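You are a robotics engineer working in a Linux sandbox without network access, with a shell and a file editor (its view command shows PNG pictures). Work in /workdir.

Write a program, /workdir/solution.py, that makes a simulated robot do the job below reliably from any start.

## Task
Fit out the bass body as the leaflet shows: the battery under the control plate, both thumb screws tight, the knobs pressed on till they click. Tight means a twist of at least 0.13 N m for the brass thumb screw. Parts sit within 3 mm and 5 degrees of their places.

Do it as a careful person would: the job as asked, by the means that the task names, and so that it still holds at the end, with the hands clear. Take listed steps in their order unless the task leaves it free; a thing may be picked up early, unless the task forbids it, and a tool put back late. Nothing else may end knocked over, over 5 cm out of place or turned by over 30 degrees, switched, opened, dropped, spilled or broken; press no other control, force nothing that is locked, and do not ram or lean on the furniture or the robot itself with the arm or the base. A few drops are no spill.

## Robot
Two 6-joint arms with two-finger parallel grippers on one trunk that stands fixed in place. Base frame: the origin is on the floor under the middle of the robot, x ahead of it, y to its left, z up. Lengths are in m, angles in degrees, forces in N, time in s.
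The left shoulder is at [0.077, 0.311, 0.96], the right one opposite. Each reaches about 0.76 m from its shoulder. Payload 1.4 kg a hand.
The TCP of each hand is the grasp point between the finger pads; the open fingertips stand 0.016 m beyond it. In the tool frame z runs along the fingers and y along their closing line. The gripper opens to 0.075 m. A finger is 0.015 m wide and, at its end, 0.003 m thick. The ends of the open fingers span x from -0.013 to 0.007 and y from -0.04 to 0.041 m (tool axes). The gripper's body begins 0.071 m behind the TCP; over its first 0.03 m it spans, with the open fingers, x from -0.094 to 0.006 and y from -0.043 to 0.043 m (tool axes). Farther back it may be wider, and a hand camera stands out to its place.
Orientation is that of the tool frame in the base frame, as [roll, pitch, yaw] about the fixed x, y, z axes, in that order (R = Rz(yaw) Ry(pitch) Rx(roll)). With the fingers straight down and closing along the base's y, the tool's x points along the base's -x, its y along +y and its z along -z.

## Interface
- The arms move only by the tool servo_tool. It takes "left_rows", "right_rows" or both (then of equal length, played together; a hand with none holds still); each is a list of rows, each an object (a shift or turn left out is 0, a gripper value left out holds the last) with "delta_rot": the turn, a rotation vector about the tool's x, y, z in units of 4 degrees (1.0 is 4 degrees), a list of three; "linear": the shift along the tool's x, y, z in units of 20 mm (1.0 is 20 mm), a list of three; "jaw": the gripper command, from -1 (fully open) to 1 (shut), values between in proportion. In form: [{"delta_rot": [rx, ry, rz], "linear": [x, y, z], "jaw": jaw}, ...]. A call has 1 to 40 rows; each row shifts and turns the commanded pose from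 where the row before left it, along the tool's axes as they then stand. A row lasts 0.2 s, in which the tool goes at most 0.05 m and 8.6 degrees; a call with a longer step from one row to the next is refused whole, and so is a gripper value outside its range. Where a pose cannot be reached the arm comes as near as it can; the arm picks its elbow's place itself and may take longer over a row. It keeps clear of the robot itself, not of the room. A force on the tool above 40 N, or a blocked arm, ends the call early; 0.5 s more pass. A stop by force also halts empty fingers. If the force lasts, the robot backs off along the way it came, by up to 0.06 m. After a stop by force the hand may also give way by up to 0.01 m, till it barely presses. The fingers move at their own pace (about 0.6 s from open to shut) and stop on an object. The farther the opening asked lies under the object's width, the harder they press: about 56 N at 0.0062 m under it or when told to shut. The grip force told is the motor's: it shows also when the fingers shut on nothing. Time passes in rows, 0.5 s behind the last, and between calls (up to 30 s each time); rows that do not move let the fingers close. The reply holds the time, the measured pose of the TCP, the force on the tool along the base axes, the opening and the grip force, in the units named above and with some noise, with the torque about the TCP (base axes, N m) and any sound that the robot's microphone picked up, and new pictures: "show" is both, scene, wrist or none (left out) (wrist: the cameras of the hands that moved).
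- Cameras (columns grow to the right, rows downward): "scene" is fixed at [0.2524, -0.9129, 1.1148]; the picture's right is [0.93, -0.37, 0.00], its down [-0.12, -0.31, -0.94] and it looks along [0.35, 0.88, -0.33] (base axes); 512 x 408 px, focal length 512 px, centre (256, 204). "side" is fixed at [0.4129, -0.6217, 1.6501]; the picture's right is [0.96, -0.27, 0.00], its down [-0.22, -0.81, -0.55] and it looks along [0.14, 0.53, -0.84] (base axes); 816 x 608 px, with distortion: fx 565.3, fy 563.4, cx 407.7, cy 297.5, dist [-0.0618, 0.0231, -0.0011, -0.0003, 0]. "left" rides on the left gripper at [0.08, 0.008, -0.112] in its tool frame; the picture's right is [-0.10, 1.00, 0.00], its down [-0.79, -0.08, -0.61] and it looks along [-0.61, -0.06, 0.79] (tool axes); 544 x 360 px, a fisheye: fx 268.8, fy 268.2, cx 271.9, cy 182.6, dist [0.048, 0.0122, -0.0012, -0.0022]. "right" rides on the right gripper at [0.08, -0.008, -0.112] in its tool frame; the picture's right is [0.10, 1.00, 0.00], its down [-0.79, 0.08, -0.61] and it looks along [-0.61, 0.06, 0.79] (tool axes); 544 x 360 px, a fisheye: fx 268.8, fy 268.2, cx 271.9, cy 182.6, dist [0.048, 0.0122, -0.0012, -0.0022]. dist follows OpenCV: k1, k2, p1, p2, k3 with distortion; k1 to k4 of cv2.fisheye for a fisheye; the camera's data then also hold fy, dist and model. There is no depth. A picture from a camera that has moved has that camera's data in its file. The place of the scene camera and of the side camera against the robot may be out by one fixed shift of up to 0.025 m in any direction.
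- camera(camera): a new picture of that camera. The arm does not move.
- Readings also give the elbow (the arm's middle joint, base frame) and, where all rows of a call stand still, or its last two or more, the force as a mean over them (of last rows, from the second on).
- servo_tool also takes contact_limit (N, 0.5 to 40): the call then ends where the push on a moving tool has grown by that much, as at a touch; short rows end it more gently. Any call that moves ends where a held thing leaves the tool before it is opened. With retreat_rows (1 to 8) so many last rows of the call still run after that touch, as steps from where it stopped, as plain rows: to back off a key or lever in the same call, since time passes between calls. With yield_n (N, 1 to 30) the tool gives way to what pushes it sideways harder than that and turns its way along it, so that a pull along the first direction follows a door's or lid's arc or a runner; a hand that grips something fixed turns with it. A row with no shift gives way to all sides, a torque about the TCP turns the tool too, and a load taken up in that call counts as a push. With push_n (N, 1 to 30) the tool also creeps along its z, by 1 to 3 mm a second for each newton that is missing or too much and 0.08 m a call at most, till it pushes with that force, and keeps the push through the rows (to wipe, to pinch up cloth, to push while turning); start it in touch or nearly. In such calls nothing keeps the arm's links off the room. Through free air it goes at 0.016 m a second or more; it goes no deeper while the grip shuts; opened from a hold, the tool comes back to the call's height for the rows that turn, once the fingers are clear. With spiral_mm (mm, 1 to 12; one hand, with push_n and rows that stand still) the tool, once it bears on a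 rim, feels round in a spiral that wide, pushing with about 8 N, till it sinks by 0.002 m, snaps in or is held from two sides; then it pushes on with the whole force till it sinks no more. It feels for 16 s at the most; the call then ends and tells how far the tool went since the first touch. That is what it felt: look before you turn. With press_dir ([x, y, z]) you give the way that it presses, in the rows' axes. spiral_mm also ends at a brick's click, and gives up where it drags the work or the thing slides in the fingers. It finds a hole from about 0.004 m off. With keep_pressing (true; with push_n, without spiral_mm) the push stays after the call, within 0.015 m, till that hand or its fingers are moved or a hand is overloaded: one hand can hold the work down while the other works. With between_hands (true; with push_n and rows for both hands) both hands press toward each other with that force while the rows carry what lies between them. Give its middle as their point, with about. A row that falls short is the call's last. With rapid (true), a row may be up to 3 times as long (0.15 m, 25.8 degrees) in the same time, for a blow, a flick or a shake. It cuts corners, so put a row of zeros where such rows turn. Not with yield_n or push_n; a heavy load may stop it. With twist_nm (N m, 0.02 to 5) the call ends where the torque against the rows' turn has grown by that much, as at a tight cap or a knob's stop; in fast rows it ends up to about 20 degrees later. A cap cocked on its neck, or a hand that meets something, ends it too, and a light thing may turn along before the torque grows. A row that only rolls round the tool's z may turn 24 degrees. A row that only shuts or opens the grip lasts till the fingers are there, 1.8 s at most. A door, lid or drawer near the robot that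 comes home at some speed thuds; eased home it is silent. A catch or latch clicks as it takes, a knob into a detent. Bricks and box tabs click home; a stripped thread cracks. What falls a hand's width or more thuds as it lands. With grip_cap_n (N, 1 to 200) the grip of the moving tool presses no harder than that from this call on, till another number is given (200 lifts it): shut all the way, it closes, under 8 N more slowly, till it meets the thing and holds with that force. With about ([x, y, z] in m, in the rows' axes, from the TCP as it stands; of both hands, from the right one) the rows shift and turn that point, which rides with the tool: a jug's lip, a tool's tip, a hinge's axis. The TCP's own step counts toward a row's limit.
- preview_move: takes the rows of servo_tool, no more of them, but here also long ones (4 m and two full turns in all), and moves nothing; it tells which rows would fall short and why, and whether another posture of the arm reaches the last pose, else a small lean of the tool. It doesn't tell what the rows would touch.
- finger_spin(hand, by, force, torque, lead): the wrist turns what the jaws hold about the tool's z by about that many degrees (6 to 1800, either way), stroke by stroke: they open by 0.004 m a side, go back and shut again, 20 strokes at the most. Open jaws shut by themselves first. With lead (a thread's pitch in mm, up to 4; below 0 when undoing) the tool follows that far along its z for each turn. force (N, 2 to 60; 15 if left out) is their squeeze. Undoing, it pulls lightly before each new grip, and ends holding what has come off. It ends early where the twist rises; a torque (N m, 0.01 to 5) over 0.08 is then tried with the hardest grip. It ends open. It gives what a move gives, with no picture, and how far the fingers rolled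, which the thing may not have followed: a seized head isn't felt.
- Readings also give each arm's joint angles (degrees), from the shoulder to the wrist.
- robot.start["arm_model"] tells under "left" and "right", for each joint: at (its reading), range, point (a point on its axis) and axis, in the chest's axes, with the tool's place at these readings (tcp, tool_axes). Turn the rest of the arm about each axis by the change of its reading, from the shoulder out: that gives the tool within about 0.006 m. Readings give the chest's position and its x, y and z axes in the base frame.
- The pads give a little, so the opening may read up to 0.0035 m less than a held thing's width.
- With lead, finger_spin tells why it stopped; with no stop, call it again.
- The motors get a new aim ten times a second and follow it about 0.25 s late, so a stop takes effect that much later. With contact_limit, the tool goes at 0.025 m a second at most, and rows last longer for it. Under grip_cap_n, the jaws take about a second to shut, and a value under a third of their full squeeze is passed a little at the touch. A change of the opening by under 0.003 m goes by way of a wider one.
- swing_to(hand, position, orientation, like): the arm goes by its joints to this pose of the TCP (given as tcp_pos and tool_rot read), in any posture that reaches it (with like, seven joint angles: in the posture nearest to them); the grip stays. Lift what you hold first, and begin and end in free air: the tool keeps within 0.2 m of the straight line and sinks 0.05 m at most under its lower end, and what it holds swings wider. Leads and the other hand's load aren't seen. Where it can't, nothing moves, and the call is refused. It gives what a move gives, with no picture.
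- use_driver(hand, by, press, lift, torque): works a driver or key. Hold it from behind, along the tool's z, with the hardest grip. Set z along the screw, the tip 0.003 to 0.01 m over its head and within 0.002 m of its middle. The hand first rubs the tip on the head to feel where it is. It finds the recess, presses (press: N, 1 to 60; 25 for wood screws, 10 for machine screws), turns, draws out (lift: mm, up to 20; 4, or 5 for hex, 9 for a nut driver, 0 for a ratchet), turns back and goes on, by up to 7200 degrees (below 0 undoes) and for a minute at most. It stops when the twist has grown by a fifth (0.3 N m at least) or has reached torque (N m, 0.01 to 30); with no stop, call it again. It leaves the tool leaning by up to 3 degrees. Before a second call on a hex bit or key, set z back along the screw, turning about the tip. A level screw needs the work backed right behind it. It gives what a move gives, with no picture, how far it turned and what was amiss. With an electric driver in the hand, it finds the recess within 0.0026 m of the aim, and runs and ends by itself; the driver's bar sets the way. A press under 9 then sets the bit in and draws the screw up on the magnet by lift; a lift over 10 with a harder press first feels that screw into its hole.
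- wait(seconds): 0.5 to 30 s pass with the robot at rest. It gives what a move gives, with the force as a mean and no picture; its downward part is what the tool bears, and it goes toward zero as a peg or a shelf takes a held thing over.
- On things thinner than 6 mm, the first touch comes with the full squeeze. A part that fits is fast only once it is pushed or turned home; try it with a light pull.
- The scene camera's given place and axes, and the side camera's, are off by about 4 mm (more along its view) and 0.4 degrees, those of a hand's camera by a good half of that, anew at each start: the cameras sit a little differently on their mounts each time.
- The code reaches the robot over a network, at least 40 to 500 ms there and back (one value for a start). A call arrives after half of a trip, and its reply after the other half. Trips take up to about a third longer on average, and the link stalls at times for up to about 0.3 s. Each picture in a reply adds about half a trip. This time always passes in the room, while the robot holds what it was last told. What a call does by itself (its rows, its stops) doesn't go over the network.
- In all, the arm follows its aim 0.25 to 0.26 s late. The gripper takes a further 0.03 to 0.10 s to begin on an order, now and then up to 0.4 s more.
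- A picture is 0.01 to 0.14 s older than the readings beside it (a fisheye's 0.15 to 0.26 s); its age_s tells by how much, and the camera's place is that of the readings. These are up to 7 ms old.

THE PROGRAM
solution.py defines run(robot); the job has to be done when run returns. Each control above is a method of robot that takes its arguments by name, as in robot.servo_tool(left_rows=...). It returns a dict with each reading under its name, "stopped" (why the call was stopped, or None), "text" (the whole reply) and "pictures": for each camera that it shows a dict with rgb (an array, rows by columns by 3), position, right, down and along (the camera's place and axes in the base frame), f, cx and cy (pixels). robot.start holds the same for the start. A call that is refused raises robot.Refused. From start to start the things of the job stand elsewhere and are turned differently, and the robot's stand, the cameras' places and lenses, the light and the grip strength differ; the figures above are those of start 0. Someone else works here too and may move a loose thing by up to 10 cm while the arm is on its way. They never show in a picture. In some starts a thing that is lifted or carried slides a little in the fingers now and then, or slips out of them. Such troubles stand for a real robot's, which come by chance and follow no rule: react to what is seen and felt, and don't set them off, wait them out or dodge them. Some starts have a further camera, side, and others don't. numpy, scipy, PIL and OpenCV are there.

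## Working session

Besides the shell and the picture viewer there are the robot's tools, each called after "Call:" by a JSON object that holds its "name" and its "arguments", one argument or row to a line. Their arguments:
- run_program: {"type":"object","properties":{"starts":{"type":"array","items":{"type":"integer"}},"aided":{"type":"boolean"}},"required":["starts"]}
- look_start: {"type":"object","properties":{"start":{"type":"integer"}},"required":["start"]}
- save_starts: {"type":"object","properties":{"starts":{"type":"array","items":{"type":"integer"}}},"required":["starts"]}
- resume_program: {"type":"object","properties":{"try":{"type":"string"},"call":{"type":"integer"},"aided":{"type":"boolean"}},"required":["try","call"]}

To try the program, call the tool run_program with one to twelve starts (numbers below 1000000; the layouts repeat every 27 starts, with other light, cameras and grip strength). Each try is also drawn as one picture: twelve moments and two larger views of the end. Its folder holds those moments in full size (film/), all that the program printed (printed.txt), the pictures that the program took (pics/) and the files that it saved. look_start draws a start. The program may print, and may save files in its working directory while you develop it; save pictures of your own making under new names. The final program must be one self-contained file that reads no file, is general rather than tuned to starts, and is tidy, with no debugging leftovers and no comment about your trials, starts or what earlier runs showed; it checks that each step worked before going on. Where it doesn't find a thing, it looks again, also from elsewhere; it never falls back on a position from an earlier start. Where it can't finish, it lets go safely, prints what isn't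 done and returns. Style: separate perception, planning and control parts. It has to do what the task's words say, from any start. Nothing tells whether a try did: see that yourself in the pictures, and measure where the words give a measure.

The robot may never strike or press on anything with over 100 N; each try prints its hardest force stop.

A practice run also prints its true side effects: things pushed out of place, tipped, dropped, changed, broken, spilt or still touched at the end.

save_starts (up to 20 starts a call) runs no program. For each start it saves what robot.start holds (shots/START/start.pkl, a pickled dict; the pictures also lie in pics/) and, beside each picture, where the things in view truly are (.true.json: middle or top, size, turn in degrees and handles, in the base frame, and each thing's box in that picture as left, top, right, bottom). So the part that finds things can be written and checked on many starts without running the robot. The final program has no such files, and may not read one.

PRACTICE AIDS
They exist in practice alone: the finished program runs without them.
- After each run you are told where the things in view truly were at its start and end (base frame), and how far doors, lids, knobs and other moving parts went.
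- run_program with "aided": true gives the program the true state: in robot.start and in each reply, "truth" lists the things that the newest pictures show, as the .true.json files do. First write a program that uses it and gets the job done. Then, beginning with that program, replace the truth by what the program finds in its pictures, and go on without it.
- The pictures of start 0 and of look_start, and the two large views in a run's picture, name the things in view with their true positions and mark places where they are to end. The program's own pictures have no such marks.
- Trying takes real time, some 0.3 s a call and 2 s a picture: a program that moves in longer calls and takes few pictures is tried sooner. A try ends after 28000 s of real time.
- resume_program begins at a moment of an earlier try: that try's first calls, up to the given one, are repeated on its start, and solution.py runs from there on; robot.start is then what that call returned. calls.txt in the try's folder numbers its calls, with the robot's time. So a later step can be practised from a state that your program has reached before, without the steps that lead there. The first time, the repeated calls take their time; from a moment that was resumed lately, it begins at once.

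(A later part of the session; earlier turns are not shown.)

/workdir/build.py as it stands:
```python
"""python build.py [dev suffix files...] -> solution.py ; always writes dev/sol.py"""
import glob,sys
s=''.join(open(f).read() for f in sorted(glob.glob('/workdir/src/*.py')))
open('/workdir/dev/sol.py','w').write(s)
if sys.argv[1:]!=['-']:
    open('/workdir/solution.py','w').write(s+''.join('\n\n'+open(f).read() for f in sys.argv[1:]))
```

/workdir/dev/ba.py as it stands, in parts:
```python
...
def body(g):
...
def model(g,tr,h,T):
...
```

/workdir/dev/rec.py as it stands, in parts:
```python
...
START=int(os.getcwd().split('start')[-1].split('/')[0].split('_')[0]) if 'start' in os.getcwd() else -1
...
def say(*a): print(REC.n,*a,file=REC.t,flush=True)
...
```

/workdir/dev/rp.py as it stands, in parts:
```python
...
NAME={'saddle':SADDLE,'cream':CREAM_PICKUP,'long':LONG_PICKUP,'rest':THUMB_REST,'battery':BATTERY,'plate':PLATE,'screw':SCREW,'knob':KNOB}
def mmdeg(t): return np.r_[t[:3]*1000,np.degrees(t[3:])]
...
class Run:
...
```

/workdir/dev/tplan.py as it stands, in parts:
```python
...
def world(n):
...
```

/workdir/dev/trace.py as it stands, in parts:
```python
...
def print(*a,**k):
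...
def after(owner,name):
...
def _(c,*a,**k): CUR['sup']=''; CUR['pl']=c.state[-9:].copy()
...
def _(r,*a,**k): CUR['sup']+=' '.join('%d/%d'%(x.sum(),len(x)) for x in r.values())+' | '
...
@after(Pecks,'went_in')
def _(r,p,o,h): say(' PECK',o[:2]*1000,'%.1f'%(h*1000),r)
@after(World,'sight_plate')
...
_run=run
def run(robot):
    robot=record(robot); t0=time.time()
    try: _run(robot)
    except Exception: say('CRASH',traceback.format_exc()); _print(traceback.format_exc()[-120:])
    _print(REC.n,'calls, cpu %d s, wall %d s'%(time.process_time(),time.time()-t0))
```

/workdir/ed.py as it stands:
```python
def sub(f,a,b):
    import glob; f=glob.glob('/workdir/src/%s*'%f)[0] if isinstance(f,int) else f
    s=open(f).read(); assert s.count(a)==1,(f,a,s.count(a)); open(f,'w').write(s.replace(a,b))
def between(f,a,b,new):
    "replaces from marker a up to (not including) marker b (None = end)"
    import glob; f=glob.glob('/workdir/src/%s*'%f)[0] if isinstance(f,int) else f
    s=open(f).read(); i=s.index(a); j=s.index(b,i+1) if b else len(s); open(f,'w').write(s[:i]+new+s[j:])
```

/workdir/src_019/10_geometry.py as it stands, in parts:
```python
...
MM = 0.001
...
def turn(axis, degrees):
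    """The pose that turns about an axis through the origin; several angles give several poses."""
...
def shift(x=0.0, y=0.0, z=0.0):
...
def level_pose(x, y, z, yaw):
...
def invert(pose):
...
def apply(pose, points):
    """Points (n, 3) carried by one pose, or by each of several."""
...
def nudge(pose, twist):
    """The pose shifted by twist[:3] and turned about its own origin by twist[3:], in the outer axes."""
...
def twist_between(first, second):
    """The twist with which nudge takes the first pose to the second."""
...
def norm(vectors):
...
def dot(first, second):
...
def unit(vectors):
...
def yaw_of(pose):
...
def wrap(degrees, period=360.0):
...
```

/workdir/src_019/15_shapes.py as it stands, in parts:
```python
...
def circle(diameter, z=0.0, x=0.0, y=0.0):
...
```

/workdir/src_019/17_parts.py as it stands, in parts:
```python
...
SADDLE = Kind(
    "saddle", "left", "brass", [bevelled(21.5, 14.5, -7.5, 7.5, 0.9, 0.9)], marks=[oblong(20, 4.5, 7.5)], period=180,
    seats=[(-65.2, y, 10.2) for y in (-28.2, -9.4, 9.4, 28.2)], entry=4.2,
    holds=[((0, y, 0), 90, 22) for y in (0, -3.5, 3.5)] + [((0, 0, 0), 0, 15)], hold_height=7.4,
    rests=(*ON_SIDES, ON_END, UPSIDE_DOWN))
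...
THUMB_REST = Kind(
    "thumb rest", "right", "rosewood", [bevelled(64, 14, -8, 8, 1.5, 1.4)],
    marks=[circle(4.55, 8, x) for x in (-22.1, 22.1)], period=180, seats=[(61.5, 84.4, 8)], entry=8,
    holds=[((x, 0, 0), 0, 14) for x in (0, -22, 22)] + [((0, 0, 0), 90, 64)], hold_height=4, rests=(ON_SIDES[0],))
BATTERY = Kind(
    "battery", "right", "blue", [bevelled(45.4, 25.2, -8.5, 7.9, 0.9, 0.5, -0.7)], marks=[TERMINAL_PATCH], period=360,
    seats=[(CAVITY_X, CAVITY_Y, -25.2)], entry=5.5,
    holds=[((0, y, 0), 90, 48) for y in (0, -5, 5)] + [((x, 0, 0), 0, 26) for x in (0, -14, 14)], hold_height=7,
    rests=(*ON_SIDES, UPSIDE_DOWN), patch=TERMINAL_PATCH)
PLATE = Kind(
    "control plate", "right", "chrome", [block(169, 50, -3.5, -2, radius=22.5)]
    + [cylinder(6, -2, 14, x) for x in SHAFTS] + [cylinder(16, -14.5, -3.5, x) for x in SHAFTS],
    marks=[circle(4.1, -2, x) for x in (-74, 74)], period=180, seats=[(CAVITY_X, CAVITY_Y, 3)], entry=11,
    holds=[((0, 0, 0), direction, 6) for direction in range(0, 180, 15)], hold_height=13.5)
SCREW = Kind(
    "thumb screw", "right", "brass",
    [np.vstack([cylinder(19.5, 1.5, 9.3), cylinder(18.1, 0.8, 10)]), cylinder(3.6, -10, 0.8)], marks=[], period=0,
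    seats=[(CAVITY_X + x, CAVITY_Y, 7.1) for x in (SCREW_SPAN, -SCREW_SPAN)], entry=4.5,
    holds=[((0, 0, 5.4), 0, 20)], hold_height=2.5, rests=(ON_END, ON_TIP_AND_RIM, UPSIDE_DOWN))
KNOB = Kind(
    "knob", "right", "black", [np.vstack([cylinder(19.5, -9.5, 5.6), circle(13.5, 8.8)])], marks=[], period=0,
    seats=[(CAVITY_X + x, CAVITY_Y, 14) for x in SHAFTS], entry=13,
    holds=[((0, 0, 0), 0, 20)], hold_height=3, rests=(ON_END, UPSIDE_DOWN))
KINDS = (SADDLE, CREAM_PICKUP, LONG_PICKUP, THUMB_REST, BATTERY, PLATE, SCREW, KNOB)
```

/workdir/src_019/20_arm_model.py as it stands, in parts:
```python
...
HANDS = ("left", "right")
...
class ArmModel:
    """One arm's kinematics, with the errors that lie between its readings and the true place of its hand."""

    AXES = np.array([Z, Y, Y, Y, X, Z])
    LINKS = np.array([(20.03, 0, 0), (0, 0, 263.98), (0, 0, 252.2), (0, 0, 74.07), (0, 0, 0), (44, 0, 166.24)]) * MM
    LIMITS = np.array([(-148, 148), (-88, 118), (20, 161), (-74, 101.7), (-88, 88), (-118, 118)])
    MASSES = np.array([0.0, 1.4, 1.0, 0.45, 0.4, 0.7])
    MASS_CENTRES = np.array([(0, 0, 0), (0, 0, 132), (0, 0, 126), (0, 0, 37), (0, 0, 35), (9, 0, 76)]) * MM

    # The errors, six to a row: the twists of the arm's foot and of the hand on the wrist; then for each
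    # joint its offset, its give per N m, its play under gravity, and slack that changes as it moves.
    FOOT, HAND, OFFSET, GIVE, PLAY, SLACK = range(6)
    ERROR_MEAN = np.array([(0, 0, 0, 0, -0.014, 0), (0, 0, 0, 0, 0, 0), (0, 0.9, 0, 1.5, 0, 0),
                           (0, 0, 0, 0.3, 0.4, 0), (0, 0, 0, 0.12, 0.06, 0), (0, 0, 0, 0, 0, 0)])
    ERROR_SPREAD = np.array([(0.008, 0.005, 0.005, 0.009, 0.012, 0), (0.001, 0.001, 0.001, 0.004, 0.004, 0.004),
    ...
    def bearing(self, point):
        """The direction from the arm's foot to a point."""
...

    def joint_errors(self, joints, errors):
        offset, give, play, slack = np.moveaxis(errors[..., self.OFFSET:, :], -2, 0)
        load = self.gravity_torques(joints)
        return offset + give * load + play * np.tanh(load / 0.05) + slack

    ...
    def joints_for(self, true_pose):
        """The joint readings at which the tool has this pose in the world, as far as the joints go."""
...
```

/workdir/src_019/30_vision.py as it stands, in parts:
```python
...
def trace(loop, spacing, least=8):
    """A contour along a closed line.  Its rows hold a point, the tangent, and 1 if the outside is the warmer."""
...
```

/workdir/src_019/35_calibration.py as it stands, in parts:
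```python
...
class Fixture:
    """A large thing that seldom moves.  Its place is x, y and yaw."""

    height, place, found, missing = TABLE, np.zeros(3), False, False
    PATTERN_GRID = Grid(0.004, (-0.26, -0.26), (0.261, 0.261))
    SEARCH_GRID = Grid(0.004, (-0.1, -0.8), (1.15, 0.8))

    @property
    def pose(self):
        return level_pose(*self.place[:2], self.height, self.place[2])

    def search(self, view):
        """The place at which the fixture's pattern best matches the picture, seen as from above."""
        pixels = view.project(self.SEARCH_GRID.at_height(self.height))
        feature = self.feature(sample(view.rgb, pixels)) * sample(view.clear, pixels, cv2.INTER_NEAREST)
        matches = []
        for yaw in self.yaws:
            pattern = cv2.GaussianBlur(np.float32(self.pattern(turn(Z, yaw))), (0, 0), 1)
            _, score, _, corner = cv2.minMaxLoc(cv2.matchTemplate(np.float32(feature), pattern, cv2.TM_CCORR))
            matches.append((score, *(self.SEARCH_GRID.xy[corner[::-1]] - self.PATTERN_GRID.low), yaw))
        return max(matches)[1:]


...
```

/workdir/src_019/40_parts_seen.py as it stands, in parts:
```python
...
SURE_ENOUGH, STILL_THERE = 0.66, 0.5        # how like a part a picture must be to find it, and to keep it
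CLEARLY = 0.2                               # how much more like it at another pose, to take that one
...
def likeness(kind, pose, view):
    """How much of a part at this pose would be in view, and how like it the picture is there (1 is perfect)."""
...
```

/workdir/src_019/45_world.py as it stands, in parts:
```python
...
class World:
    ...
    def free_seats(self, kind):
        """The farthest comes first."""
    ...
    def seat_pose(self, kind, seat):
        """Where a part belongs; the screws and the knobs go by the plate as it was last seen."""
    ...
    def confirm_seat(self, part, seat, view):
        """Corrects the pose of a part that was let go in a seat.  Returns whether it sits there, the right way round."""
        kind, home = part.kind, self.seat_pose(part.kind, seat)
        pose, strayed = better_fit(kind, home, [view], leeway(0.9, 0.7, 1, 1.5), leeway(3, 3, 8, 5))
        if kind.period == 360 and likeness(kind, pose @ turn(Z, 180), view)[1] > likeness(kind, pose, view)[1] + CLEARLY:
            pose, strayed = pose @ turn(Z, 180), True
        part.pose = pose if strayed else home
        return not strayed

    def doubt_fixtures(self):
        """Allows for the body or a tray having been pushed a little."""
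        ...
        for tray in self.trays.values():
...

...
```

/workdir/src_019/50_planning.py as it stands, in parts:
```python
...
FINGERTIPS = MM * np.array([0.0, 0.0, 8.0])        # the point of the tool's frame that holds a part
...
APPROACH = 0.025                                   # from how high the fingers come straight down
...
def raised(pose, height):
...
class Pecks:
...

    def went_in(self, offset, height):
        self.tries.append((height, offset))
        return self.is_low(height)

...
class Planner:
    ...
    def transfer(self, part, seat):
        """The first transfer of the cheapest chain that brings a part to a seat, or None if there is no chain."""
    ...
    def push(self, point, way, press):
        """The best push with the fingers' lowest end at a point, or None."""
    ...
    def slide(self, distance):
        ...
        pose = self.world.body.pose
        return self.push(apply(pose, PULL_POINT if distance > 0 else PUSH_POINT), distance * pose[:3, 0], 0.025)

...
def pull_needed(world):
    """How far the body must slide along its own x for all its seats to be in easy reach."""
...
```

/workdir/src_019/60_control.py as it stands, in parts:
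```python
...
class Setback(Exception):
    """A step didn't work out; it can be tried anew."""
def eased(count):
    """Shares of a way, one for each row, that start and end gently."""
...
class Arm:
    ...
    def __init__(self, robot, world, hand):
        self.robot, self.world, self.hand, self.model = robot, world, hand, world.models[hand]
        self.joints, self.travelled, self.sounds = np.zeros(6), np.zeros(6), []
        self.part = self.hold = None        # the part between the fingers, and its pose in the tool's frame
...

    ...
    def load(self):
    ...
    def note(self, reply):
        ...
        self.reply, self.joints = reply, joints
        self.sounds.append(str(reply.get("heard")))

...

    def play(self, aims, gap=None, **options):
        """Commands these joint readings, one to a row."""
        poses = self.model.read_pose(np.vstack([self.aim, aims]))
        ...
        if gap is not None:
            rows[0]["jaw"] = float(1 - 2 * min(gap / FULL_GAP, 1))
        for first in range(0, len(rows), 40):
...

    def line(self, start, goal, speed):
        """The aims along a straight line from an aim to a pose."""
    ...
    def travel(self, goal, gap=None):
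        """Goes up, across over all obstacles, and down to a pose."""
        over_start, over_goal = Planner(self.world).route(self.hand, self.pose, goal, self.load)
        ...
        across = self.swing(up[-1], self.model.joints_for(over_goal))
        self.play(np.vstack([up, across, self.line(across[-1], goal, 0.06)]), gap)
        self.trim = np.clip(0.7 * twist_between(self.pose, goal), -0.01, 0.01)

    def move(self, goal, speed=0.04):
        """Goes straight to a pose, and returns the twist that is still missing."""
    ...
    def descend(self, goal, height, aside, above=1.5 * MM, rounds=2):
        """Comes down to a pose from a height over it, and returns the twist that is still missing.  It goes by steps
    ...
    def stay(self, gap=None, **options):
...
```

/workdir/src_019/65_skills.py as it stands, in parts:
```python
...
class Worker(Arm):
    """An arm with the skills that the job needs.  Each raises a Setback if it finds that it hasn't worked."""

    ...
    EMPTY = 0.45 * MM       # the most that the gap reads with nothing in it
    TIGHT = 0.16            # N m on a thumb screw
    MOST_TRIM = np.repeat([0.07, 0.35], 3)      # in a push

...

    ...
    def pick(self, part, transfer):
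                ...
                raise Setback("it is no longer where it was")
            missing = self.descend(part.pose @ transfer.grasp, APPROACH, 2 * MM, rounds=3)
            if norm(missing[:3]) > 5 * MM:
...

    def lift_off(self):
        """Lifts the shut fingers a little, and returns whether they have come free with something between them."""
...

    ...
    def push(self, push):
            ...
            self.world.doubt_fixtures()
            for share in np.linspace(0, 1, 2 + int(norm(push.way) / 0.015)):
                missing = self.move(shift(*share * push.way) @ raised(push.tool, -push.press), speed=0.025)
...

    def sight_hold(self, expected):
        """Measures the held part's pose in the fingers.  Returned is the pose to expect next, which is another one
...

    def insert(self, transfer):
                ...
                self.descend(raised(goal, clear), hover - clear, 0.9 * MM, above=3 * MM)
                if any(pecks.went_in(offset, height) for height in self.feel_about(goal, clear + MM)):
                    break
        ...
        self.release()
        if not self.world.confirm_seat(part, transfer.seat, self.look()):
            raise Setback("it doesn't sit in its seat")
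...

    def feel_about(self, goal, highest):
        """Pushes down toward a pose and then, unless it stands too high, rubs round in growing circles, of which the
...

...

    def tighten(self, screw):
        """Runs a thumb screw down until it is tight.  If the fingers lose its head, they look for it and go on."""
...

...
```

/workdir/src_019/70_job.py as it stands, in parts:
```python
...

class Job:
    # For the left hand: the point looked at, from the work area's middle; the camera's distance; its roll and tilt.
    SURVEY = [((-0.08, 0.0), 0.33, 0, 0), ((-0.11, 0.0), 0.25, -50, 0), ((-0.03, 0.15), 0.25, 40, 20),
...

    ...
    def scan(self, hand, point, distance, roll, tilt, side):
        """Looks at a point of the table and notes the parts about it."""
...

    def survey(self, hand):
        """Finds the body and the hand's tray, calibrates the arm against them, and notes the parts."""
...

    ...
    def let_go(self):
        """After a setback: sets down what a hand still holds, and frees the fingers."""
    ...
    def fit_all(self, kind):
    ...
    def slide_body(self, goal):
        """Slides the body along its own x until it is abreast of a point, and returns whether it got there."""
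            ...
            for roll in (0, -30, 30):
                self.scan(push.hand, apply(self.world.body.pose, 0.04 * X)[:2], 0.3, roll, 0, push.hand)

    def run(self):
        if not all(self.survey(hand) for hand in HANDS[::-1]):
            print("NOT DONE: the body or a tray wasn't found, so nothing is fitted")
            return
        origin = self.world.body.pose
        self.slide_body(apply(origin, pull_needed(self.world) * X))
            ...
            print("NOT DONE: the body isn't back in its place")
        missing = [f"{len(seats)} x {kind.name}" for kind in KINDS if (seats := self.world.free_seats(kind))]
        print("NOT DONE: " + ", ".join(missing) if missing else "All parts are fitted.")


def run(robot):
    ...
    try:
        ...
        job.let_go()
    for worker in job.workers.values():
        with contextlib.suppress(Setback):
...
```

```bash
cd /workdir/dev && cat > pk3.py <<'E'
"lateral distance from nominal at each PECK True; and the outward drift at each failed reading"
from rp import *; import re,glob,collections
D=collections.defaultdict(list); F=collections.defaultdict(list)
for d in sorted(glob.glob(f'/workdir/runs/{sys.argv[1]}_start*')):
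    s=d.split('start')[-1]
    if s=='85': continue
    R=Run(sys.argv[1],s)
    def P(k,h): R.f.seek(R.idx[k]); return np.array(pickle.load(R.f)[2][h+'_tcp_pos'])*1000
    for l in open(d+'/trace.txt'):
        k=int(l.split()[0]) if l[0].isdigit() else 0
        if m:=re.match(r'(\d+) PICK (\w+) (.) seat (\d).*> r\S+ t(-?\d+)',l): kind,h,t=m[2],{'l':'left','r':'right'}[m[3]],int(m[5])
        elif m:=re.match(r'\d+  descend \[(.*?)\]',l): k0,e0,n=k,np.array(m[1].split(),float),0
        elif m:=re.match(r'\d+  PECK \[(.*?)\] (\S+) (\w+)',l):
            o=np.array(m[1].split(),float); p=P(k,h); e=(p-P(k0,h)+e0)[:2]; out=unit(p[:2]-(60,300 if h=='left' else -300))
            if m[3]=='True': D[kind].append((round(norm(e+o),1),f'{s}:{k}'))
            else: F[kind,n,t>30].append((e@out,np.cross(out,e)))
            n+=1
for k,v in D.items(): v.sort(); print(k,'med',v[len(v)//2][0],*['%s(%s)'%x for x in v[-6:]])
for k in sorted(F):
    if k[0] in('saddle','screw','knob'): print(k,len(F[k]),np.round(np.mean(F[k],0),1),np.round(np.std(F[k],0),1))
E
python pk3.py 019 2>&1 | grep -v Warn; cat ../src/10_geometry.py | sed -n 1,84p
```

```text
  else: F[kind,n,t>30].append((e@out,np.cross(out,e)))
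saddle med 0.7 1.3(30:84) 1.4(29:158) 1.7(126:172) 1.8(29:132) 1.9(126:118) 2.3(42:110)
cream med 0.9 1.8(34:240) 1.8(70:345) 2.1(89:205) 2.3(27:247) 2.3(34:201) 3.2(28:249)
long med 0.7 0.7(126:345) 0.9(36:326) 1.0(29:269) 1.1(30:357) 1.2(70:372) 1.3(27:328)
rest med 2.2 2.2(27:380) 2.2(28:307) 2.3(126:377) 2.3(29:301) 2.4(70:399) 9.4(89:330)
battery med 1.0 1.0(27:441) 1.2(28:352) 1.2(42:401) 1.4(36:384) 1.8(33:478) 2.4(34:449)
plate med 1.0 1.0(36:421) 1.1(70:462) 1.2(34:480) 1.5(27:472) 1.7(126:436) 2.2(33:506)
screw med 1.3 2.7(70:514) 2.8(29:716) 3.1(70:803) 3.8(34:548) 6.2(34:509) 8.7(27:557)
knob med 0.9 1.6(126:1079) 1.9(28:967) 2.3(29:951) 2.4(126:1047) 8.2(42:949) 13.5(89:996)
('knob', 0, False) 7 [0.6 0. ] [0.9 0.6]
('knob', 0, True) 2 [6.6 0.3] [5.1 0.5]
('knob', 1, False) 6 [ 1.6 -1. ] [1.1 0.7]
('knob', 1, True) 1 [3.8 1.7] [0. 0.]
('knob', 2, False) 5 [ 2.6 -1.6] [1.3 0.8]
('knob', 2, True) 1 [6.1 2.3] [0. 0.]
('knob', 3, False) 5 [ 3.5 -1.9] [1.6 1. ]
('saddle', 0, False) 8 [0.1 0. ] [1.  0.5]
('saddle', 0, True) 16 [ 1.3 -0.6] [1.7 0.6]
('saddle', 1, False) 5 [0.3 0.2] [0.6 0.6]
('saddle', 1, True) 13 [ 3.1 -0.5] [4.  0.9]
('saddle', 2, False) 5 [0.8 0.5] [0.7 0.9]
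('saddle', 2, True) 12 [ 3.4 -0.6] [4.1 0.8]
('saddle', 3, False) 5 [1.2 0.5] [1.  1.1]
('saddle', 3, True) 11 [ 3.7 -0.8] [4.3 1.1]
('screw', 0, False) 25 [0.6 0.3] [0.9 0.8]
('screw', 0, True) 2 [0.3 0.5] [0.9 0.3]
('screw', 1, False) 24 [ 1.2 -1.2] [1.5 0.8]
('screw', 1, True) 1 [ 2.1 -0. ] [0. 0.]
('screw', 2, False) 21 [ 2.2 -1.8] [2.1 0.7]
('screw', 3, False) 18 [ 2.3 -2.1] [2.  0.7]

# ======================================================================================================
# Geometry
# ======================================================================================================

MM = 0.001
X, Y, Z = np.eye(3)


def rotation_of(vectors):
    """The matrices of rotation vectors."""
    return Rotation.from_rotvec(np.reshape(vectors, (-1, 3))).as_matrix().reshape(np.shape(vectors) + (3,))


def turn(axis, degrees):
    """The pose that turns about an axis through the origin; several angles give several poses."""
    return make_pose(rotation_of(np.radians(degrees)[..., None] * axis))


def shift(x=0.0, y=0.0, z=0.0):
    return make_pose(np.eye(3), (x, y, z))


def make_pose(rotation, position=0.0):
    pose = np.zeros(np.shape(rotation)[:-2] + (4, 4))
    pose[..., :3, :3], pose[..., :3, 3], pose[..., 3, 3] = rotation, position, 1.0
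    return pose


def level_pose(x, y, z, yaw):
    return shift(x, y, z) @ turn(Z, yaw)


def invert(pose):
    back = np.swapaxes(pose[..., :3, :3], -1, -2)
    return make_pose(back, -(back @ pose[..., :3, 3:])[..., 0])


def apply(pose, points):
    """Points (n, 3) carried by one pose, or by each of several."""
    moved = np.asarray(points, float) @ np.swapaxes(pose[..., :3, :3], -1, -2)
    return moved + (pose[:3, 3] if pose.ndim == 2 else pose[..., None, :3, 3])


def nudge(pose, twist):
    """The pose shifted by twist[:3] and turned about its own origin by twist[3:], in the outer axes."""
    return make_pose(rotation_of(twist[..., 3:]) @ pose[:3, :3], pose[:3, 3] + twist[..., :3])


def twist_between(first, second):
    """The twist with which nudge takes the first pose to the second."""
    rotation = Rotation.from_matrix(second[:3, :3] @ first[:3, :3].T).as_rotvec()
    return np.r_[second[:3, 3] - first[:3, 3], rotation]


def gap_between(first, second):
    """How far apart two poses are: (distance, degrees)."""
    twist = twist_between(first, second)
    return norm(twist[:3]), np.degrees(norm(twist[3:]))


def norm(vectors):
    return np.linalg.norm(vectors, axis=-1)


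def dot(first, second):
    return np.sum(first * second, -1)


def unit(vectors):
    return vectors / (norm(vectors)[..., None] + 1e-12)


def yaw_of(pose):
    return np.degrees(np.arctan2(pose[1, 0], pose[0, 0]))


def tilt_of(pose):
    return np.degrees(np.arccos(np.clip(pose[..., 2, 2], -1.0, 1.0)))


def wrap(degrees, period=360.0):
    return (degrees + period / 2) % period - period / 2
```

```bash
cd /workdir && awk '$1>=300 && $1<=338' runs/019_start89/trace.txt | grep -v look | cut -c1-190; cd dev; python hist.py 019 89 rest; python hist.py 019 89 body; python hist.py 019 89 long; python rp.py 019 full 89:335,323; ls ../runs/019_start89 | head -20
```

```text
301  seatfit long  0.98/0.85 [ 0.1 -0.4  0.9  0.5  0.1  0.2] 0.99/0.54 [ 0.4  0.7  2.   0.8 -1.4  0.3] TRUE [ 0.9 -1.  -0.9] yaw+0 tilt0 z0.762
301 PRINT long pickup: fitted
301 == inspect rest(342,-305,727 y111 t0 s0.98)
307  fit rest  0.86/1.00 [-0.1  0.   0.1  0.  -0.2 -0. ] 0.89/1.00 [ 0.2  0.2 -0.3  1.2 -3.2  0. ] TRUE [ 2.8 -0.3 -1.2] yaw+0 tilt0 z0.728
307 found rest(341,-303,729 y112 t0 s0.85) TRUE [ 2.8 -0.3 -1.2] yaw+0 tilt0 z0.728
307 PICK rest r seat 0  w14 r0.28 t48 j6:84 m33 > r0.62 t48 j6:32 m20 [ 0. -0.  4.] [552.2  84.4 770. ]
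310 confirm True [1.0, 0.79] [ 0.2 -0.2 -1.1  0.4 -0.1  0.2] TRUE [ 2.5  0.3 -0.2] yaw+0 tilt0 z0.728
314  descend [-1.2 -0.4 -0.3] trim [ 0.3  1.1 -0.9]
317  lift True 22.2 gap 13.2>13.2
317 gripped 13.2 51.2
319  hold [ 0.2  0.3 -0.1  0.   0.1  0. ] TRUE [ 0.1  0.3 -1.8] yaw+0 tilt0 z0.802
328  descend [-0.3  1.3  0.5] trim [ 0.7  0.8 -1.6]
329  push [ 4.6  5.7 17.4] [4.9, 5.5, 1.8] gap13.1
329  PECK [0. 0.] 10.4 False
330  PECK [0. 0.] 2.2 True
331  push [ 5.8  7.6 14.1] [-0.8, -0.4, 3.0] gap13.1
335  seatfit rest  0.37/1.00 [-0.1 -0.1 -0.4  0.   0.1  1.2] 0.48/0.93 [ -2.2   6.5   4.2 -13.2 -14.7  -4.6] TRUE [5.4 9.6 0.4] yaw-1 tilt0 z0.770
335 PRINT thumb rest: fitted
335 == inspect battery(523,-451,728 y23 t0 s1.09)
0 [338, -304, 728, 112, 0]; 319 [550, 82, 802, 179, 0]; 335 [551, 94, 770, 180, 0]; 
0 [603, -5, 749, 0, 0]; 
0 [777, 228, 732, 175, 0]; 238 [730, 234, 732, 170, 0]; 255 [693, 235, 732, 180, 0]; 278 [501, 264, 737, -175, 0]; 291 [485, 3, 791, -180, 0]; 301 [485, -1, 762, -180, 0]; 
calls.txt
film
film.png
idx.pk
log.pk
pics
printed.txt
solution.py
trace.txt
views.pk
```

View /workdir/v/a.png

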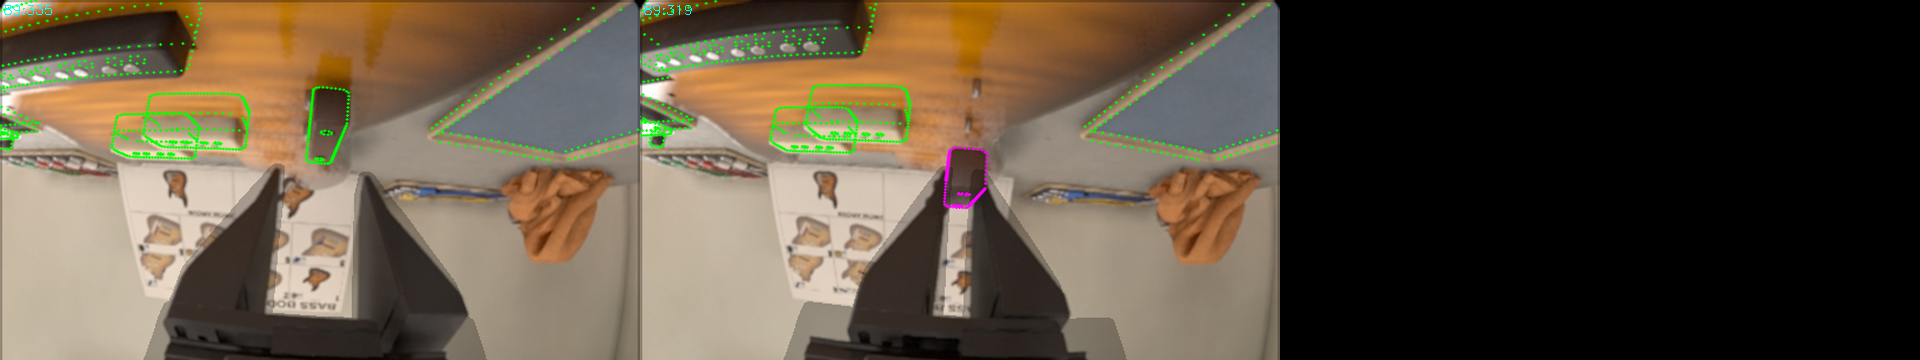

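```bash
cd /workdir && cat runs/019_start89/printed.txt | cut -c1-300 | head -20; ls runs/019_start89/film | head -40; ls runs/019_start89/pics | tail -4; ls runs | grep -v start | head
```

```text
knob: it doesn't click
All parts are fitted.
1104 calls, cpu 98 s, wall 3115 s
00_0s.png
01_55s.png
02_106s.png
03_193s.png
04_304s.png
05_475s.png
06_697s.png
07_865s.png
08_1070s.png
09_1391s.png
10_1711s.png
11_2014s.png
804_right.json
804_right.png
814_right.json
814_right.png
```

```bash
cd /workdir/dev && cat > end.py <<'E'
"end.py RUN [-v]: (aided runs) the last true pose of each part against its seat"
from rp import *; import glob
for d in sorted(glob.glob(f'/workdir/runs/{sys.argv[1]}_start*')):
    s=d.split('start')[-1]; R=Run(sys.argv[1],s); L={}; B0=None
    for k in [0]+sorted(R.V):
        R.f.seek(R.idx[k]); T=pickle.load(R.f)[2].get('truth') or []
        for t in T:
            if 'body' in t['name']: B=level_pose(*t['centre'],t['yaw']); B0=B if B0 is None else B0
        for t in T:
            for n,kind in NAME.items():
                if n in t['name']:
                    p=apply(invert(B),np.array(t['centre']))*1000+(118,-4.7,-13)
                    e=p-np.array(kind.seats); i=np.argmin(norm(e[:,:2]))
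                    if norm(e[i,:2])<15: L[n,i]=(k,e[i],wrap(t['yaw']-yaw_of(B),kind.period or 1e-3),t['tilt'])
    bad=[f'{n}{i}@{k}{np.round(e,1)} y{y:.0f} t{t}' for (n,i),(k,e,y,t) in L.items() if '-v' in sys.argv or norm(e[:2])>2 or abs(e[2]+3*(n=='screw'))>1.2 or abs(y)>2.5 or t>2]
    print(s,len(L),'body',np.round(mmdeg(twist_between(B0,B)))[[0,1,5]],*bad)
E
python end.py 019 | cut -c1-300
```

```text
126 15 body [0. 1. 0.]
27 15 body [0. 0. 0.]
28 15 body [0. 0. 0.]
29 15 body [0. 0. 0.]
30 15 body [0. 0. 0.] saddle0@1122[-1.4 -2.7 -0.2] y0 t0 saddle1@1122[-1.7 -1.5 -0.2] y0 t0 saddle3@1122[-1.4 -2.1 -0.2] y0 t0 battery0@1122[ 0.4 -2.3 -0.8] y0 t0 plate0@1122[ 0.4 -2.3  0. ] y1 t0 screw1@1122[-0.  -2.6 -3.1] y-0 t0 knob1@1122[ 0.4 -2.3  0. ] y-0 t0
33 15 body [0. 0. 0.]
34 15 body [0. 0. 0.]
36 15 body [0. 0. 0.]
42 15 body [1. 1. 0.] saddle2@1075[-1.8  0.9 -0.2] y0 t0 battery0@1075[-2.   0.2 -0.8] y0 t0 plate0@1075[-2.   1.2  0. ] y0 t0 knob1@1075[-2.   1.2  0. ] y0 t0 knob2@1075[-2.3  1.2  0. ] y-0 t0
70 15 body [0. 0. 0.] saddle2@1097[-0.8 -2.1 -0.2] y0 t0 saddle3@1097[-0.8 -1.9 -0.2] y0 t0 plate0@1097[ 2.  -0.9  0. ] y1 t0 knob1@1097[ 2.  -0.9  0. ] y-0 t0 knob0@1097[2.3 0.1 0. ] y-0 t0
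85 4 body [-23.   8. -65.] battery0@1767[ 0.3 -2.1 -0.8] y1 t0 plate0@1767[ 1.6 -1.5  0. ] y0 t0 screw0@1767[ 0.6 -0.7  0.9] y0 t0
89 15 body [1. 1. 0.] rest0@1103[3.5 8.9 0. ] y0 t0
```

```bash
cd /workdir
cat > e.py <<'E'
from ed import *
# --- arm model
sub(20,'''    MASSES = np.array''','''    STIFFNESS = np.array([80, 80, 80, 10, 10, 10])      # N m for each radian
    MASSES = np.array''')
sub(20,'''    def joint_errors(self''','''    def pressing(self, joints, force):
        """The aims at which the joints, held where they are, press the tool straight down with a force."""
        frames = self.frames(joints)[..., :3, :]
        axes, levers = (frames[..., :6, :, :3] @ self.AXES[..., None])[..., 0], frames[..., 6:, :, 3] - frames[..., :6, :, 3]
        return np.clip(joints + np.degrees(force * dot(axes, np.cross(Z, levers)) / self.STIFFNESS), *self.LIMITS.T)

    def joint_errors(self''')
# --- control
sub(60,'''    def play(self, aims, gap=None, **options):
        """Commands these joint readings, one to a row."""''','''    def play(self, aims, gap=None, gap_row=0, **options):
        """Commands these joint readings, one to a row, and from one of the rows on a gap between the fingers."""''')
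sub(60,'rows[0]["jaw"]','rows[gap_row]["jaw"]')
sub(60,'self.line(across[-1], goal, 0.06)]), gap)','self.line(across[-1], goal, 0.06)]), gap, len(up))')
sub(60,'''        """Goes up, across over all obstacles, and down to a pose."""''','''        """Goes up, across over all obstacles, and down to a pose.  The fingers move only once they are up."""''')
# --- skills
between(65,'''            missing = self.descend(part.pose @ transfer.grasp, APPROACH, 2 * MM''','''    def lift_off''','''            try:
                self.part, self.hold = part, self.take_hold(part, transfer)
            except Setback:
                self.stay(gap)
                raise
        self.world.parts.remove(part)
        if transfer.pinch:
            self.stay(0.0, grip_cap_n=self.FULL_GRIP)
            self.world.doubt_fixtures()

    def take_hold(self, part, transfer):
        """Lowers the fingers round a part, shuts them and lifts it.  Returned is its likely pose in the tool's frame."""
        missing = self.descend(part.pose @ transfer.grasp, APPROACH, 2 * MM, rounds=3)
        if norm(missing[:3]) > 5 * MM:
            raise Setback("the fingers didn't get down beside it")
        self.stay(0.0, grip_cap_n=self.GENTLE_GRIP)
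        planned = invert(transfer.grasp)
        hold = nudge(planned, twist_between(planned, invert(self.pose) @ part.pose) * (1, 0, 1, 0, 1, 0))
        if not transfer.pinch:
            self.stay(0.0, grip_cap_n=self.FULL_GRIP)
        holds = transfer.pinch or transfer.width - 4.5 * MM < self.gap < max(transfer.width + 1.5 * MM, 13 * MM)
        if not (holds and self.lift_off()):
            raise Setback("the fingers didn't get hold of it")
        return hold

''')
between(65,'''            for share in np.linspace(0, 1, 2 + int(norm(push.way)''','''    def sight_hold''','''            with contextlib.suppress(Setback):      # a push that is stopped has still gone a part of its way
                self.draw_along(raised(push.tool, -push.press), push.way)
            gone = apply(self.pose, FINGERTIPS) - apply(push.tool, FINGERTIPS)
            self.trim = np.zeros(6)
            self.move(shift(*gone - 3 * MM * unit(push.way)) @ raised(push.tool, 5 * MM))
            self.move(raised(self.pose, APPROACH + 5 * MM))
        return gone * (1, 1, 0)

    def draw_along(self, start, way):
        """Goes along a level way against a load, aiming the farther ahead the more the tool trails."""
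        for share in np.r_[np.linspace(0, 1, 2 + int(norm(way) / 0.015)), np.ones(7)]:
            missing = self.move(shift(*share * way) @ start, speed=0.025)
            if share == 1 and missing[:3] @ unit(way) < 6 * MM:
                return
            self.trim = np.clip(self.trim + 0.6 * missing * (1, 1, 0, 1, 1, 1), -self.MOST_TRIM, self.MOST_TRIM)

''')
sub(65,'np.repeat([0.07, 0.35], 3)','np.repeat([0.08, 0.35], 3)')
sub(65,'''pecks.went_in(offset, height) for height in self.feel_about(goal, clear + MM)''','''pecks.went_in(offset, miss) for miss in self.feel_about(goal, kind.entry * MM)''')
sub(65,'''        if not self.world.confirm_seat(part''','''        if kind is not KNOB and not self.world.confirm_seat(part''')
between(65,'''    def feel_about''','''    def tighten''','''    def bear_down(self, goal, force, path=np.zeros((5, 3))):
        """Over a pose, at the height at which the tool stands: presses straight down with a force and follows a level
        path.  Returned is where the tool then is, from the pose."""
        shifts = np.pad(path + (self.pose - goal)[2, 3] * Z, ((0, 0), (0, 3)))
        aims = self.model.pressing(self.model.joints_for(nudge(goal, self.trim + shifts)), force)
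        self.play(np.vstack([self.aim + eased(5) * (aims[0] - self.aim), aims[1:]]))
        return (self.pose - goal)[:3, 3]

    def feel_about(self, goal, entry):
        """Comes down on the rim that lies by entry above a pose, and then, while it stands there, rubs round in growing
        circles, of which the joints' friction passes on only a part.  Gives where the tool is after each of these."""
        self.move(raised(goal, entry - 6 * MM), speed=0.016)
        for path in [np.zeros((1, 3))] + [circle(diameter, 0)[::2] for diameter in (9, 13, 17)]:
            yield (miss := self.bear_down(goal, self.RUBBING, path))
            if norm(miss - entry * Z) > 5 * MM:
                return

    def press_home(self, goal, until_click):
        first = len(self.sounds) - 1
        for force in (4, 7, 11, 16):
            self.bear_down(goal, force)
            if not until_click or "snap" in " ".join(self.sounds[first:]):
                return
        raise Setback("it doesn't click")

''')
sub(65,'path=np.zeros((5, 3))','path=np.zeros((1, 3))')
sub(65,'''    TIGHT = 0.16 ''','''    RUBBING = 2.5           # N on a part that feels for its seat
    TIGHT = 0.16 ''')
# --- planning
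sub(50,'''    def went_in(self, offset, height):
        self.tries.append((height, offset))''','''    def went_in(self, offset, miss):
        """miss: where the tool stands, from its aim.  A part that is far aside hasn't gone in, however low it is."""
        height = miss[2] if norm((offset + miss)[:2]) < 5 * MM else max(miss[2], self.entry)
        self.tries.append((height, offset))''')
sub(50,'distance * pose[:3, 0], 0.025)','distance * pose[:3, 0], 0.02)')
# --- world
between(45,'''        if kind.period == 360 and likeness''','''    def doubt_fixtures''','''        in_view, score = likeness(kind, pose, view)
        if kind.period == 360 and likeness(kind, pose @ turn(Z, 180), view)[1] > score + CLEARLY:
            pose, strayed = pose @ turn(Z, 180), True
        elif in_view and score < STILL_THERE:
            return False
        part.pose = pose if strayed else home
        return not strayed

''')
sub(35,'TABLE, np.zeros(3), False, False','TABLE, np.zeros(3), False, True')
# --- job
between(70,'''    def survey(self''','''    def search''','''    def find_body(self, hand):
        """Looks down from high up for as long as the body is missing, and returns whether it has been found."""
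        for offset in itertools.product((-0.11, -0.17, -0.03), (-0.05, -0.14, 0.05)):
            if self.world.body.missing:
                self.scan(hand, self.world.middle[:2] + offset, 0.33, 0, 0, hand)
        return not self.world.body.missing

    def survey(self, hand):
        """Finds the body and the hand's tray, calibrates the arm against them, and notes the parts."""
        sign = 1 if hand == "left" else -1
        self.find_body(hand)
        for offset in ((0, 0), (0.07, -0.07), (-0.07, 0.07)):
            for point, distance, roll, tilt in self.SURVEY:
                place = self.world.middle[:2] + np.add(point, offset) * (1, sign)
                self.scan(hand, place, distance, sign * roll, tilt, hand)
            if self.find_body(hand) and self.world.trays[hand].found:
                return
        raise Lost(f"the {'body' if self.world.body.missing else hand + ' tray'} isn't to be found")

''')
sub(70,'''        if not all(self.survey(hand) for hand in HANDS[::-1]):
            print("NOT DONE: the body or a tray wasn't found, so nothing is fitted")
            return
''','''        for hand in HANDS[::-1]:
            self.survey(hand)
''')
sub(70,'''0.3, roll, 0, push.hand)
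''','''0.3, roll, 0, push.hand)
            if self.world.body.missing:
                self.survey(push.hand)
''')
between(70,'''        missing = [f"{len(seats)}''','''    for worker in job.workers''','''

def run(robot):
    job = Job(robot)
    try:
        job.run()
    except (Lost, robot.Refused) as reason:
        print(f"The work ends early: {reason}")
        job.let_go()
    missing = [f"{len(seats)} x {kind.name}" for kind in KINDS if (seats := job.world.free_seats(kind))]
    print("NOT DONE: " + ", ".join(missing) if missing else "All parts are fitted.")
''')
sub(70,'''class Job:
''','''class Lost(Exception):
    """A thing without which the job can't go on isn't to be found."""


class Job:
''')
sub('/workdir/dev/trace.py',"def _(r,p,o,h): say(' PECK',o[:2]*1000,'%.1f'%(h*1000),r)","def _(r,p,o,h): say(' PECK',o[:2]*1000,'%.1f'%(h[2]*1000),r,h[:2]*1000)\n@after(Worker,'bear_down')\ndef _(r,a,g,f,*x):\n    if f>3: say(' press',f,r*1000,a.reply[a.hand+'_wrist_force'])")
E
python e.py && grep -n "def circle" -A6 src/15_shapes.py; grep -h -B3 "'heard'" runs/019_start{27,28,29,30,33}/trace.txt | grep -A0 -E "push|heard|PECK" | cut -c1-110 | head -40
```

```text
19:def circle(diameter, z=0.0, x=0.0, y=0.0):
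20-    angles = np.radians(np.arange(0, 360, 15 if diameter > 8 else 30))
21-    return MM * (np.c_[np.cos(angles), np.sin(angles), 0 * angles] * diameter / 2 + (x, y, z))
22-
23-
24-def block(length, width, low, high, x=0.0, y=0.0, radius=0.0):
25-    return np.vstack([oblong(length, width, z, x, y, radius) for z in (low, high)])
1192    ! servo_tool {'heard': 'snap'}
--
1218    ! servo_tool {'heard': 'snap'}
--
1249    ! servo_tool {'heard': 'snap'}
--
929    ! servo_tool {'heard': 'snap'}
--
965  push [-0.1  1.1 19.8] [1.1, 0.1, 11.6] gap18.1
965  PECK [0. 0.] 12.8 False
966  PECK [0. 0.] 12.6 False
967    ! servo_tool {'heard': 'snap'}
--
998    ! servo_tool {'heard': 'snap'}
--
951    ! servo_tool {'heard': 'snap'}
--
978    ! servo_tool {'heard': 'snap'}
--
1014    ! servo_tool {'heard': 'snap'}
--
1032    ! servo_tool {'heard': 'snap'}
--
1091    ! servo_tool {'heard': 'snap'}
--
1117    ! servo_tool {'heard': 'snap'}
--
1118    ! servo_tool {'heard': 'snap'}
--
1159  push [1.2 0.3 7.8] [-0.1, 0.7, 2.9] gap17.9
1159  PECK [-0.  0.] 0.8 True
1160    ! servo_tool {'heard': 'snap'}
--
1185    ! servo_tool {'heard': 'snap'}
```

```bash
cd /workdir && cat > e.py <<'E'
from ed import *
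sub(60,'self.joints, self.travelled, self.sounds = np.zeros(6), np.zeros(6), []','self.joints, self.travelled, self.clicked = np.zeros(6), np.zeros(6), False')
sub(60,'self.sounds.append(str(reply.get("heard")))','self.clicked |= "snap" in str(reply.get("heard"))')
sub(65,'''            if norm(miss - entry * Z) > 5 * MM:''','''            if norm(miss[:2]) > 5 * MM or miss[2] > entry + 4.5 * MM:''')
sub(65,'''        first = len(self.sounds) - 1
''','')
sub(65,'"snap" in " ".join(self.sounds[first:])','self.clicked')
sub(65,'''                if any(pecks.went_in(offset, miss) for miss''','''                self.clicked = False
                if any(pecks.went_in(offset, miss) or self.clicked for miss''')
E
python e.py; cat > dev/x3.py <<'E'
class Done(Exception): pass
_ins=Worker.insert
TEST={16:SADDLE,8:SADDLE,0:SADDLE,3:SADDLE,35:THUMB_REST,15:THUMB_REST}.get(START,SCREW)
def xins(self,transfer):
    part,kind,expected=self.part,self.part.kind,self.hold
    if kind is not TEST: return _ins(self,transfer)
    in_seat=invert(self.world.seat_pose(kind,transfer.seat))@transfer.target; clear=(kind.entry+3.5)*MM; hover=clear+.016
    self.travel(raised(transfer.target@invert(self.hold),hover)); t0=time.time()
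    for n in range(36):
        if time.time()-REC.t0>1350: break
        var=(0,2.5,1.5,4)[n%4]; offset=apply(turn(Z,137.5*(n//4)+START*50),X)*2*MM
        try:
            if n<2 or n%8==0: expected=self.sight_hold(expected)
            home=self.world.seat_pose(kind,transfer.seat)@in_seat@invert(self.hold); goal=shift(*offset)@home
            at=lambda:mmdeg(twist_between(home,self.pose))[:3]
            self.descend(raised(goal,clear),hover-clear,.9*MM,above=3*MM,rounds=1); L=[at()]
            if var: self.move(raised(goal,(kind.entry-6)*MM),speed=.016); self.bear_down(goal,var)
            else: self.move(raised(goal,-7*MM),speed=.016)
            L.append(at())
            if L[1][2]<1.2: L=L[:2]
            else:
                for d in (9,13,17,21) if var else (9,12,16):
                    if var: self.bear_down(goal,var,circle(d)[::2])
                    else: self.play(self.model.joints_for(nudge(goal,self.trim+np.pad(circle(d,-7)[::2],((0,0),(0,3))))))
                    L.append(at())
                    if L[-1][2]<L[1][2]-3: break
            say('RUB',json.dumps([var,n//4,round(self.model.bearing(goal[:3,3])),np.round(L,1).tolist()]))
            self.move(raised(goal,hover+4*MM))
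        except Setback as s: print(s); self.move(raised(self.pose,.025))
    raise Done
Worker.insert=xins
def xrun(j):
    W=j.world
    try:
        j.survey('right'); j.survey('left')
        if START%27==4:
            origin=W.body.pose
            for _ in range(2):
                say('SLID',j.slide_body(apply(W.body.pose,pull_needed(W)*X)),W.body.place*(1000,1000,1))
                say('SLID',j.slide_body(origin[:3,3]),W.body.place*(1000,1000,1))
            return
        if TEST is SCREW: j.fit_all(BATTERY); j.fit_all(PLATE)
        j.fit_all(TEST)
    except Done: pass
Job.run=xrun
E
python build.py - && cd dev && timeout 500 python mock.py '[4]' 0.0 0.0 2>&1 | tail -8; cd .. && python build.py dev/rec.py dev/trace.py dev/x3.py
```

```text
4 The work ends early: the body isn't to be found | NOT DONE: 4 x saddle, 2 x cream pickup, 1 x long pickup, 1 x thumb rest, 1 x battery, 1 x control plate, 2 x thumb screw, 3 x knob | 130 calls 927 rows 4s
```

```bash
cd /workdir/dev && cat mock.py | cut -c1-220
```

```text
"control-flow smoke test with an ideal fake robot and stubbed perception: mock.py layouts p_stop p_slip"
import sol; from tplan import *; import random,traceback
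PS,PL=float(sys.argv[2]),float(sys.argv[3])
class Fake:
    class Refused(Exception): pass
    def __init__(s,n):
        s.start=pickle.load(open(f'../shots/{n}/start.pkl','rb')); s.start.setdefault('text',''); s.T={h:read_tool(s.start,h) for h in HANDS}; s.g={h:.075 for h in HANDS}; s.w=0; s.n=0; s.legs=0; s.rows=0
    def rep(s,stop=None):
        r={'stopped':stop,'text':'commanded pose is now the measured one' if stop else '','pictures':s.start['pictures'],'heard':'snap'}; s.n+=1
        for h in HANDS: r.update({h+'_tcp_pos':s.T[h][:3,3].tolist(),h+'_tool_rot':Rotation.from_matrix(s.T[h][:3,:3]).as_euler('xyz',True).tolist(),h+'_finger_gap':s.g[h],h+'_wrist_torque':[0,0,.4*(s.g[h]<.02 and random
        return r
    def swing_to(s,**k): return s.rep()
    def servo_tool(s,**k):
        for h in HANDS:
            assert len(k.get(h+'_rows',[]))<=40
            for r in k.get(h+'_rows',[]):
                assert norm(r['linear'])<=2.5 and norm(r['delta_rot'])<=2.15,r; s.rows+=1
                s.T[h]=s.T[h]@make_pose(rotation_of(np.radians(r['delta_rot'])*4),np.array(r['linear'])*.02)
                if 'jaw' in r: assert -1<=r['jaw']<=1; s.g[h]=max((1-r['jaw'])/2*.075,min(s.w,s.g[h]))
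            if h+'_rows' in k and s.g[h]==s.w and random.random()<PL: s.g[h]=0; return s.rep('slip')
        return s.rep('force' if random.random()<PS else None)
def wrapm(o,n,f):
    old=getattr(o,n); setattr(o,n,lambda *a,**k:(f(*a,**k),old(*a,**k))[1])
wrapm(Worker,'pick',lambda a,p,t:setattr(a.robot,'w',max(t.width-.002,.002))); wrapm(Worker,'grip_head',lambda a,*t:setattr(a.robot,'w',.018)); wrapm(Worker,'push',lambda a,*t:setattr(a.robot,'w',-1))
World.take_in=lambda *a:'view'; sol.fit_part=lambda k,g,*a:g; sol.likeness=lambda *a:(1,.9)
def notice(W,views,side,expected=()):
    W.parts+=[p for p in expected if p not in W.parts]
    if not expected and random.random()<.3: W.parts+=[p for p in W.all if p not in W.parts]
World.notice=notice
sol.print=lambda *a: None if 'fitted' in a[0] and 'All' not in a[0] else print(*a,end=' | ')
for n in eval(sys.argv[1]):
    random.seed(n); R=Fake(n%27); W=world(n%27); W.all=list(W.parts); W0=sol.World; t=time.time()
    class Pre(W0):
        def __new__(c,s): return W
    sol.World=Pre; print(n,end=' ')
    try: sol.run(R)
    except Exception: traceback.print_exc()
    sol.World=W0; print(R.n,'calls',R.rows,'rows %ds'%(time.time()-t),flush=True)
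```

```bash
cd /workdir/dev && sed -i "s/W.all=list(W.parts);/W.all=list(W.parts); W.body.missing=False;/" mock.py && timeout 500 python mock.py '[4]' 0.005 0.0 2>&1 | tail -8
```

```text
  File "/workdir/dev/sol.py", line 1809, in sight_hold
    self.world.sight_plate(view)
    ~~~~~~~~~~~~~~~~~~~~~~^^^^^^
  File "/workdir/dev/sol.py", line 1172, in sight_plate
    if unit(view.eye - plate.pose[:3, 3])[2] > 0.4:
            ^^^^^^^^
AttributeError: 'str' object has no attribute 'eye'
4 control plate: force | thumb screw: force | 445 calls 2844 rows 13s
```

```bash
cd /workdir/dev && sed -i "s/^World.notice=notice/World.notice=notice; World.sight_plate=lambda *a:0/" mock.py && timeout 500 python mock.py '[4]' 0.005 0.0 2>&1 | tail -8
```

```text
4 control plate: force | thumb screw: force | knob: force | All parts are fitted. | 679 calls 4070 rows 18s
```

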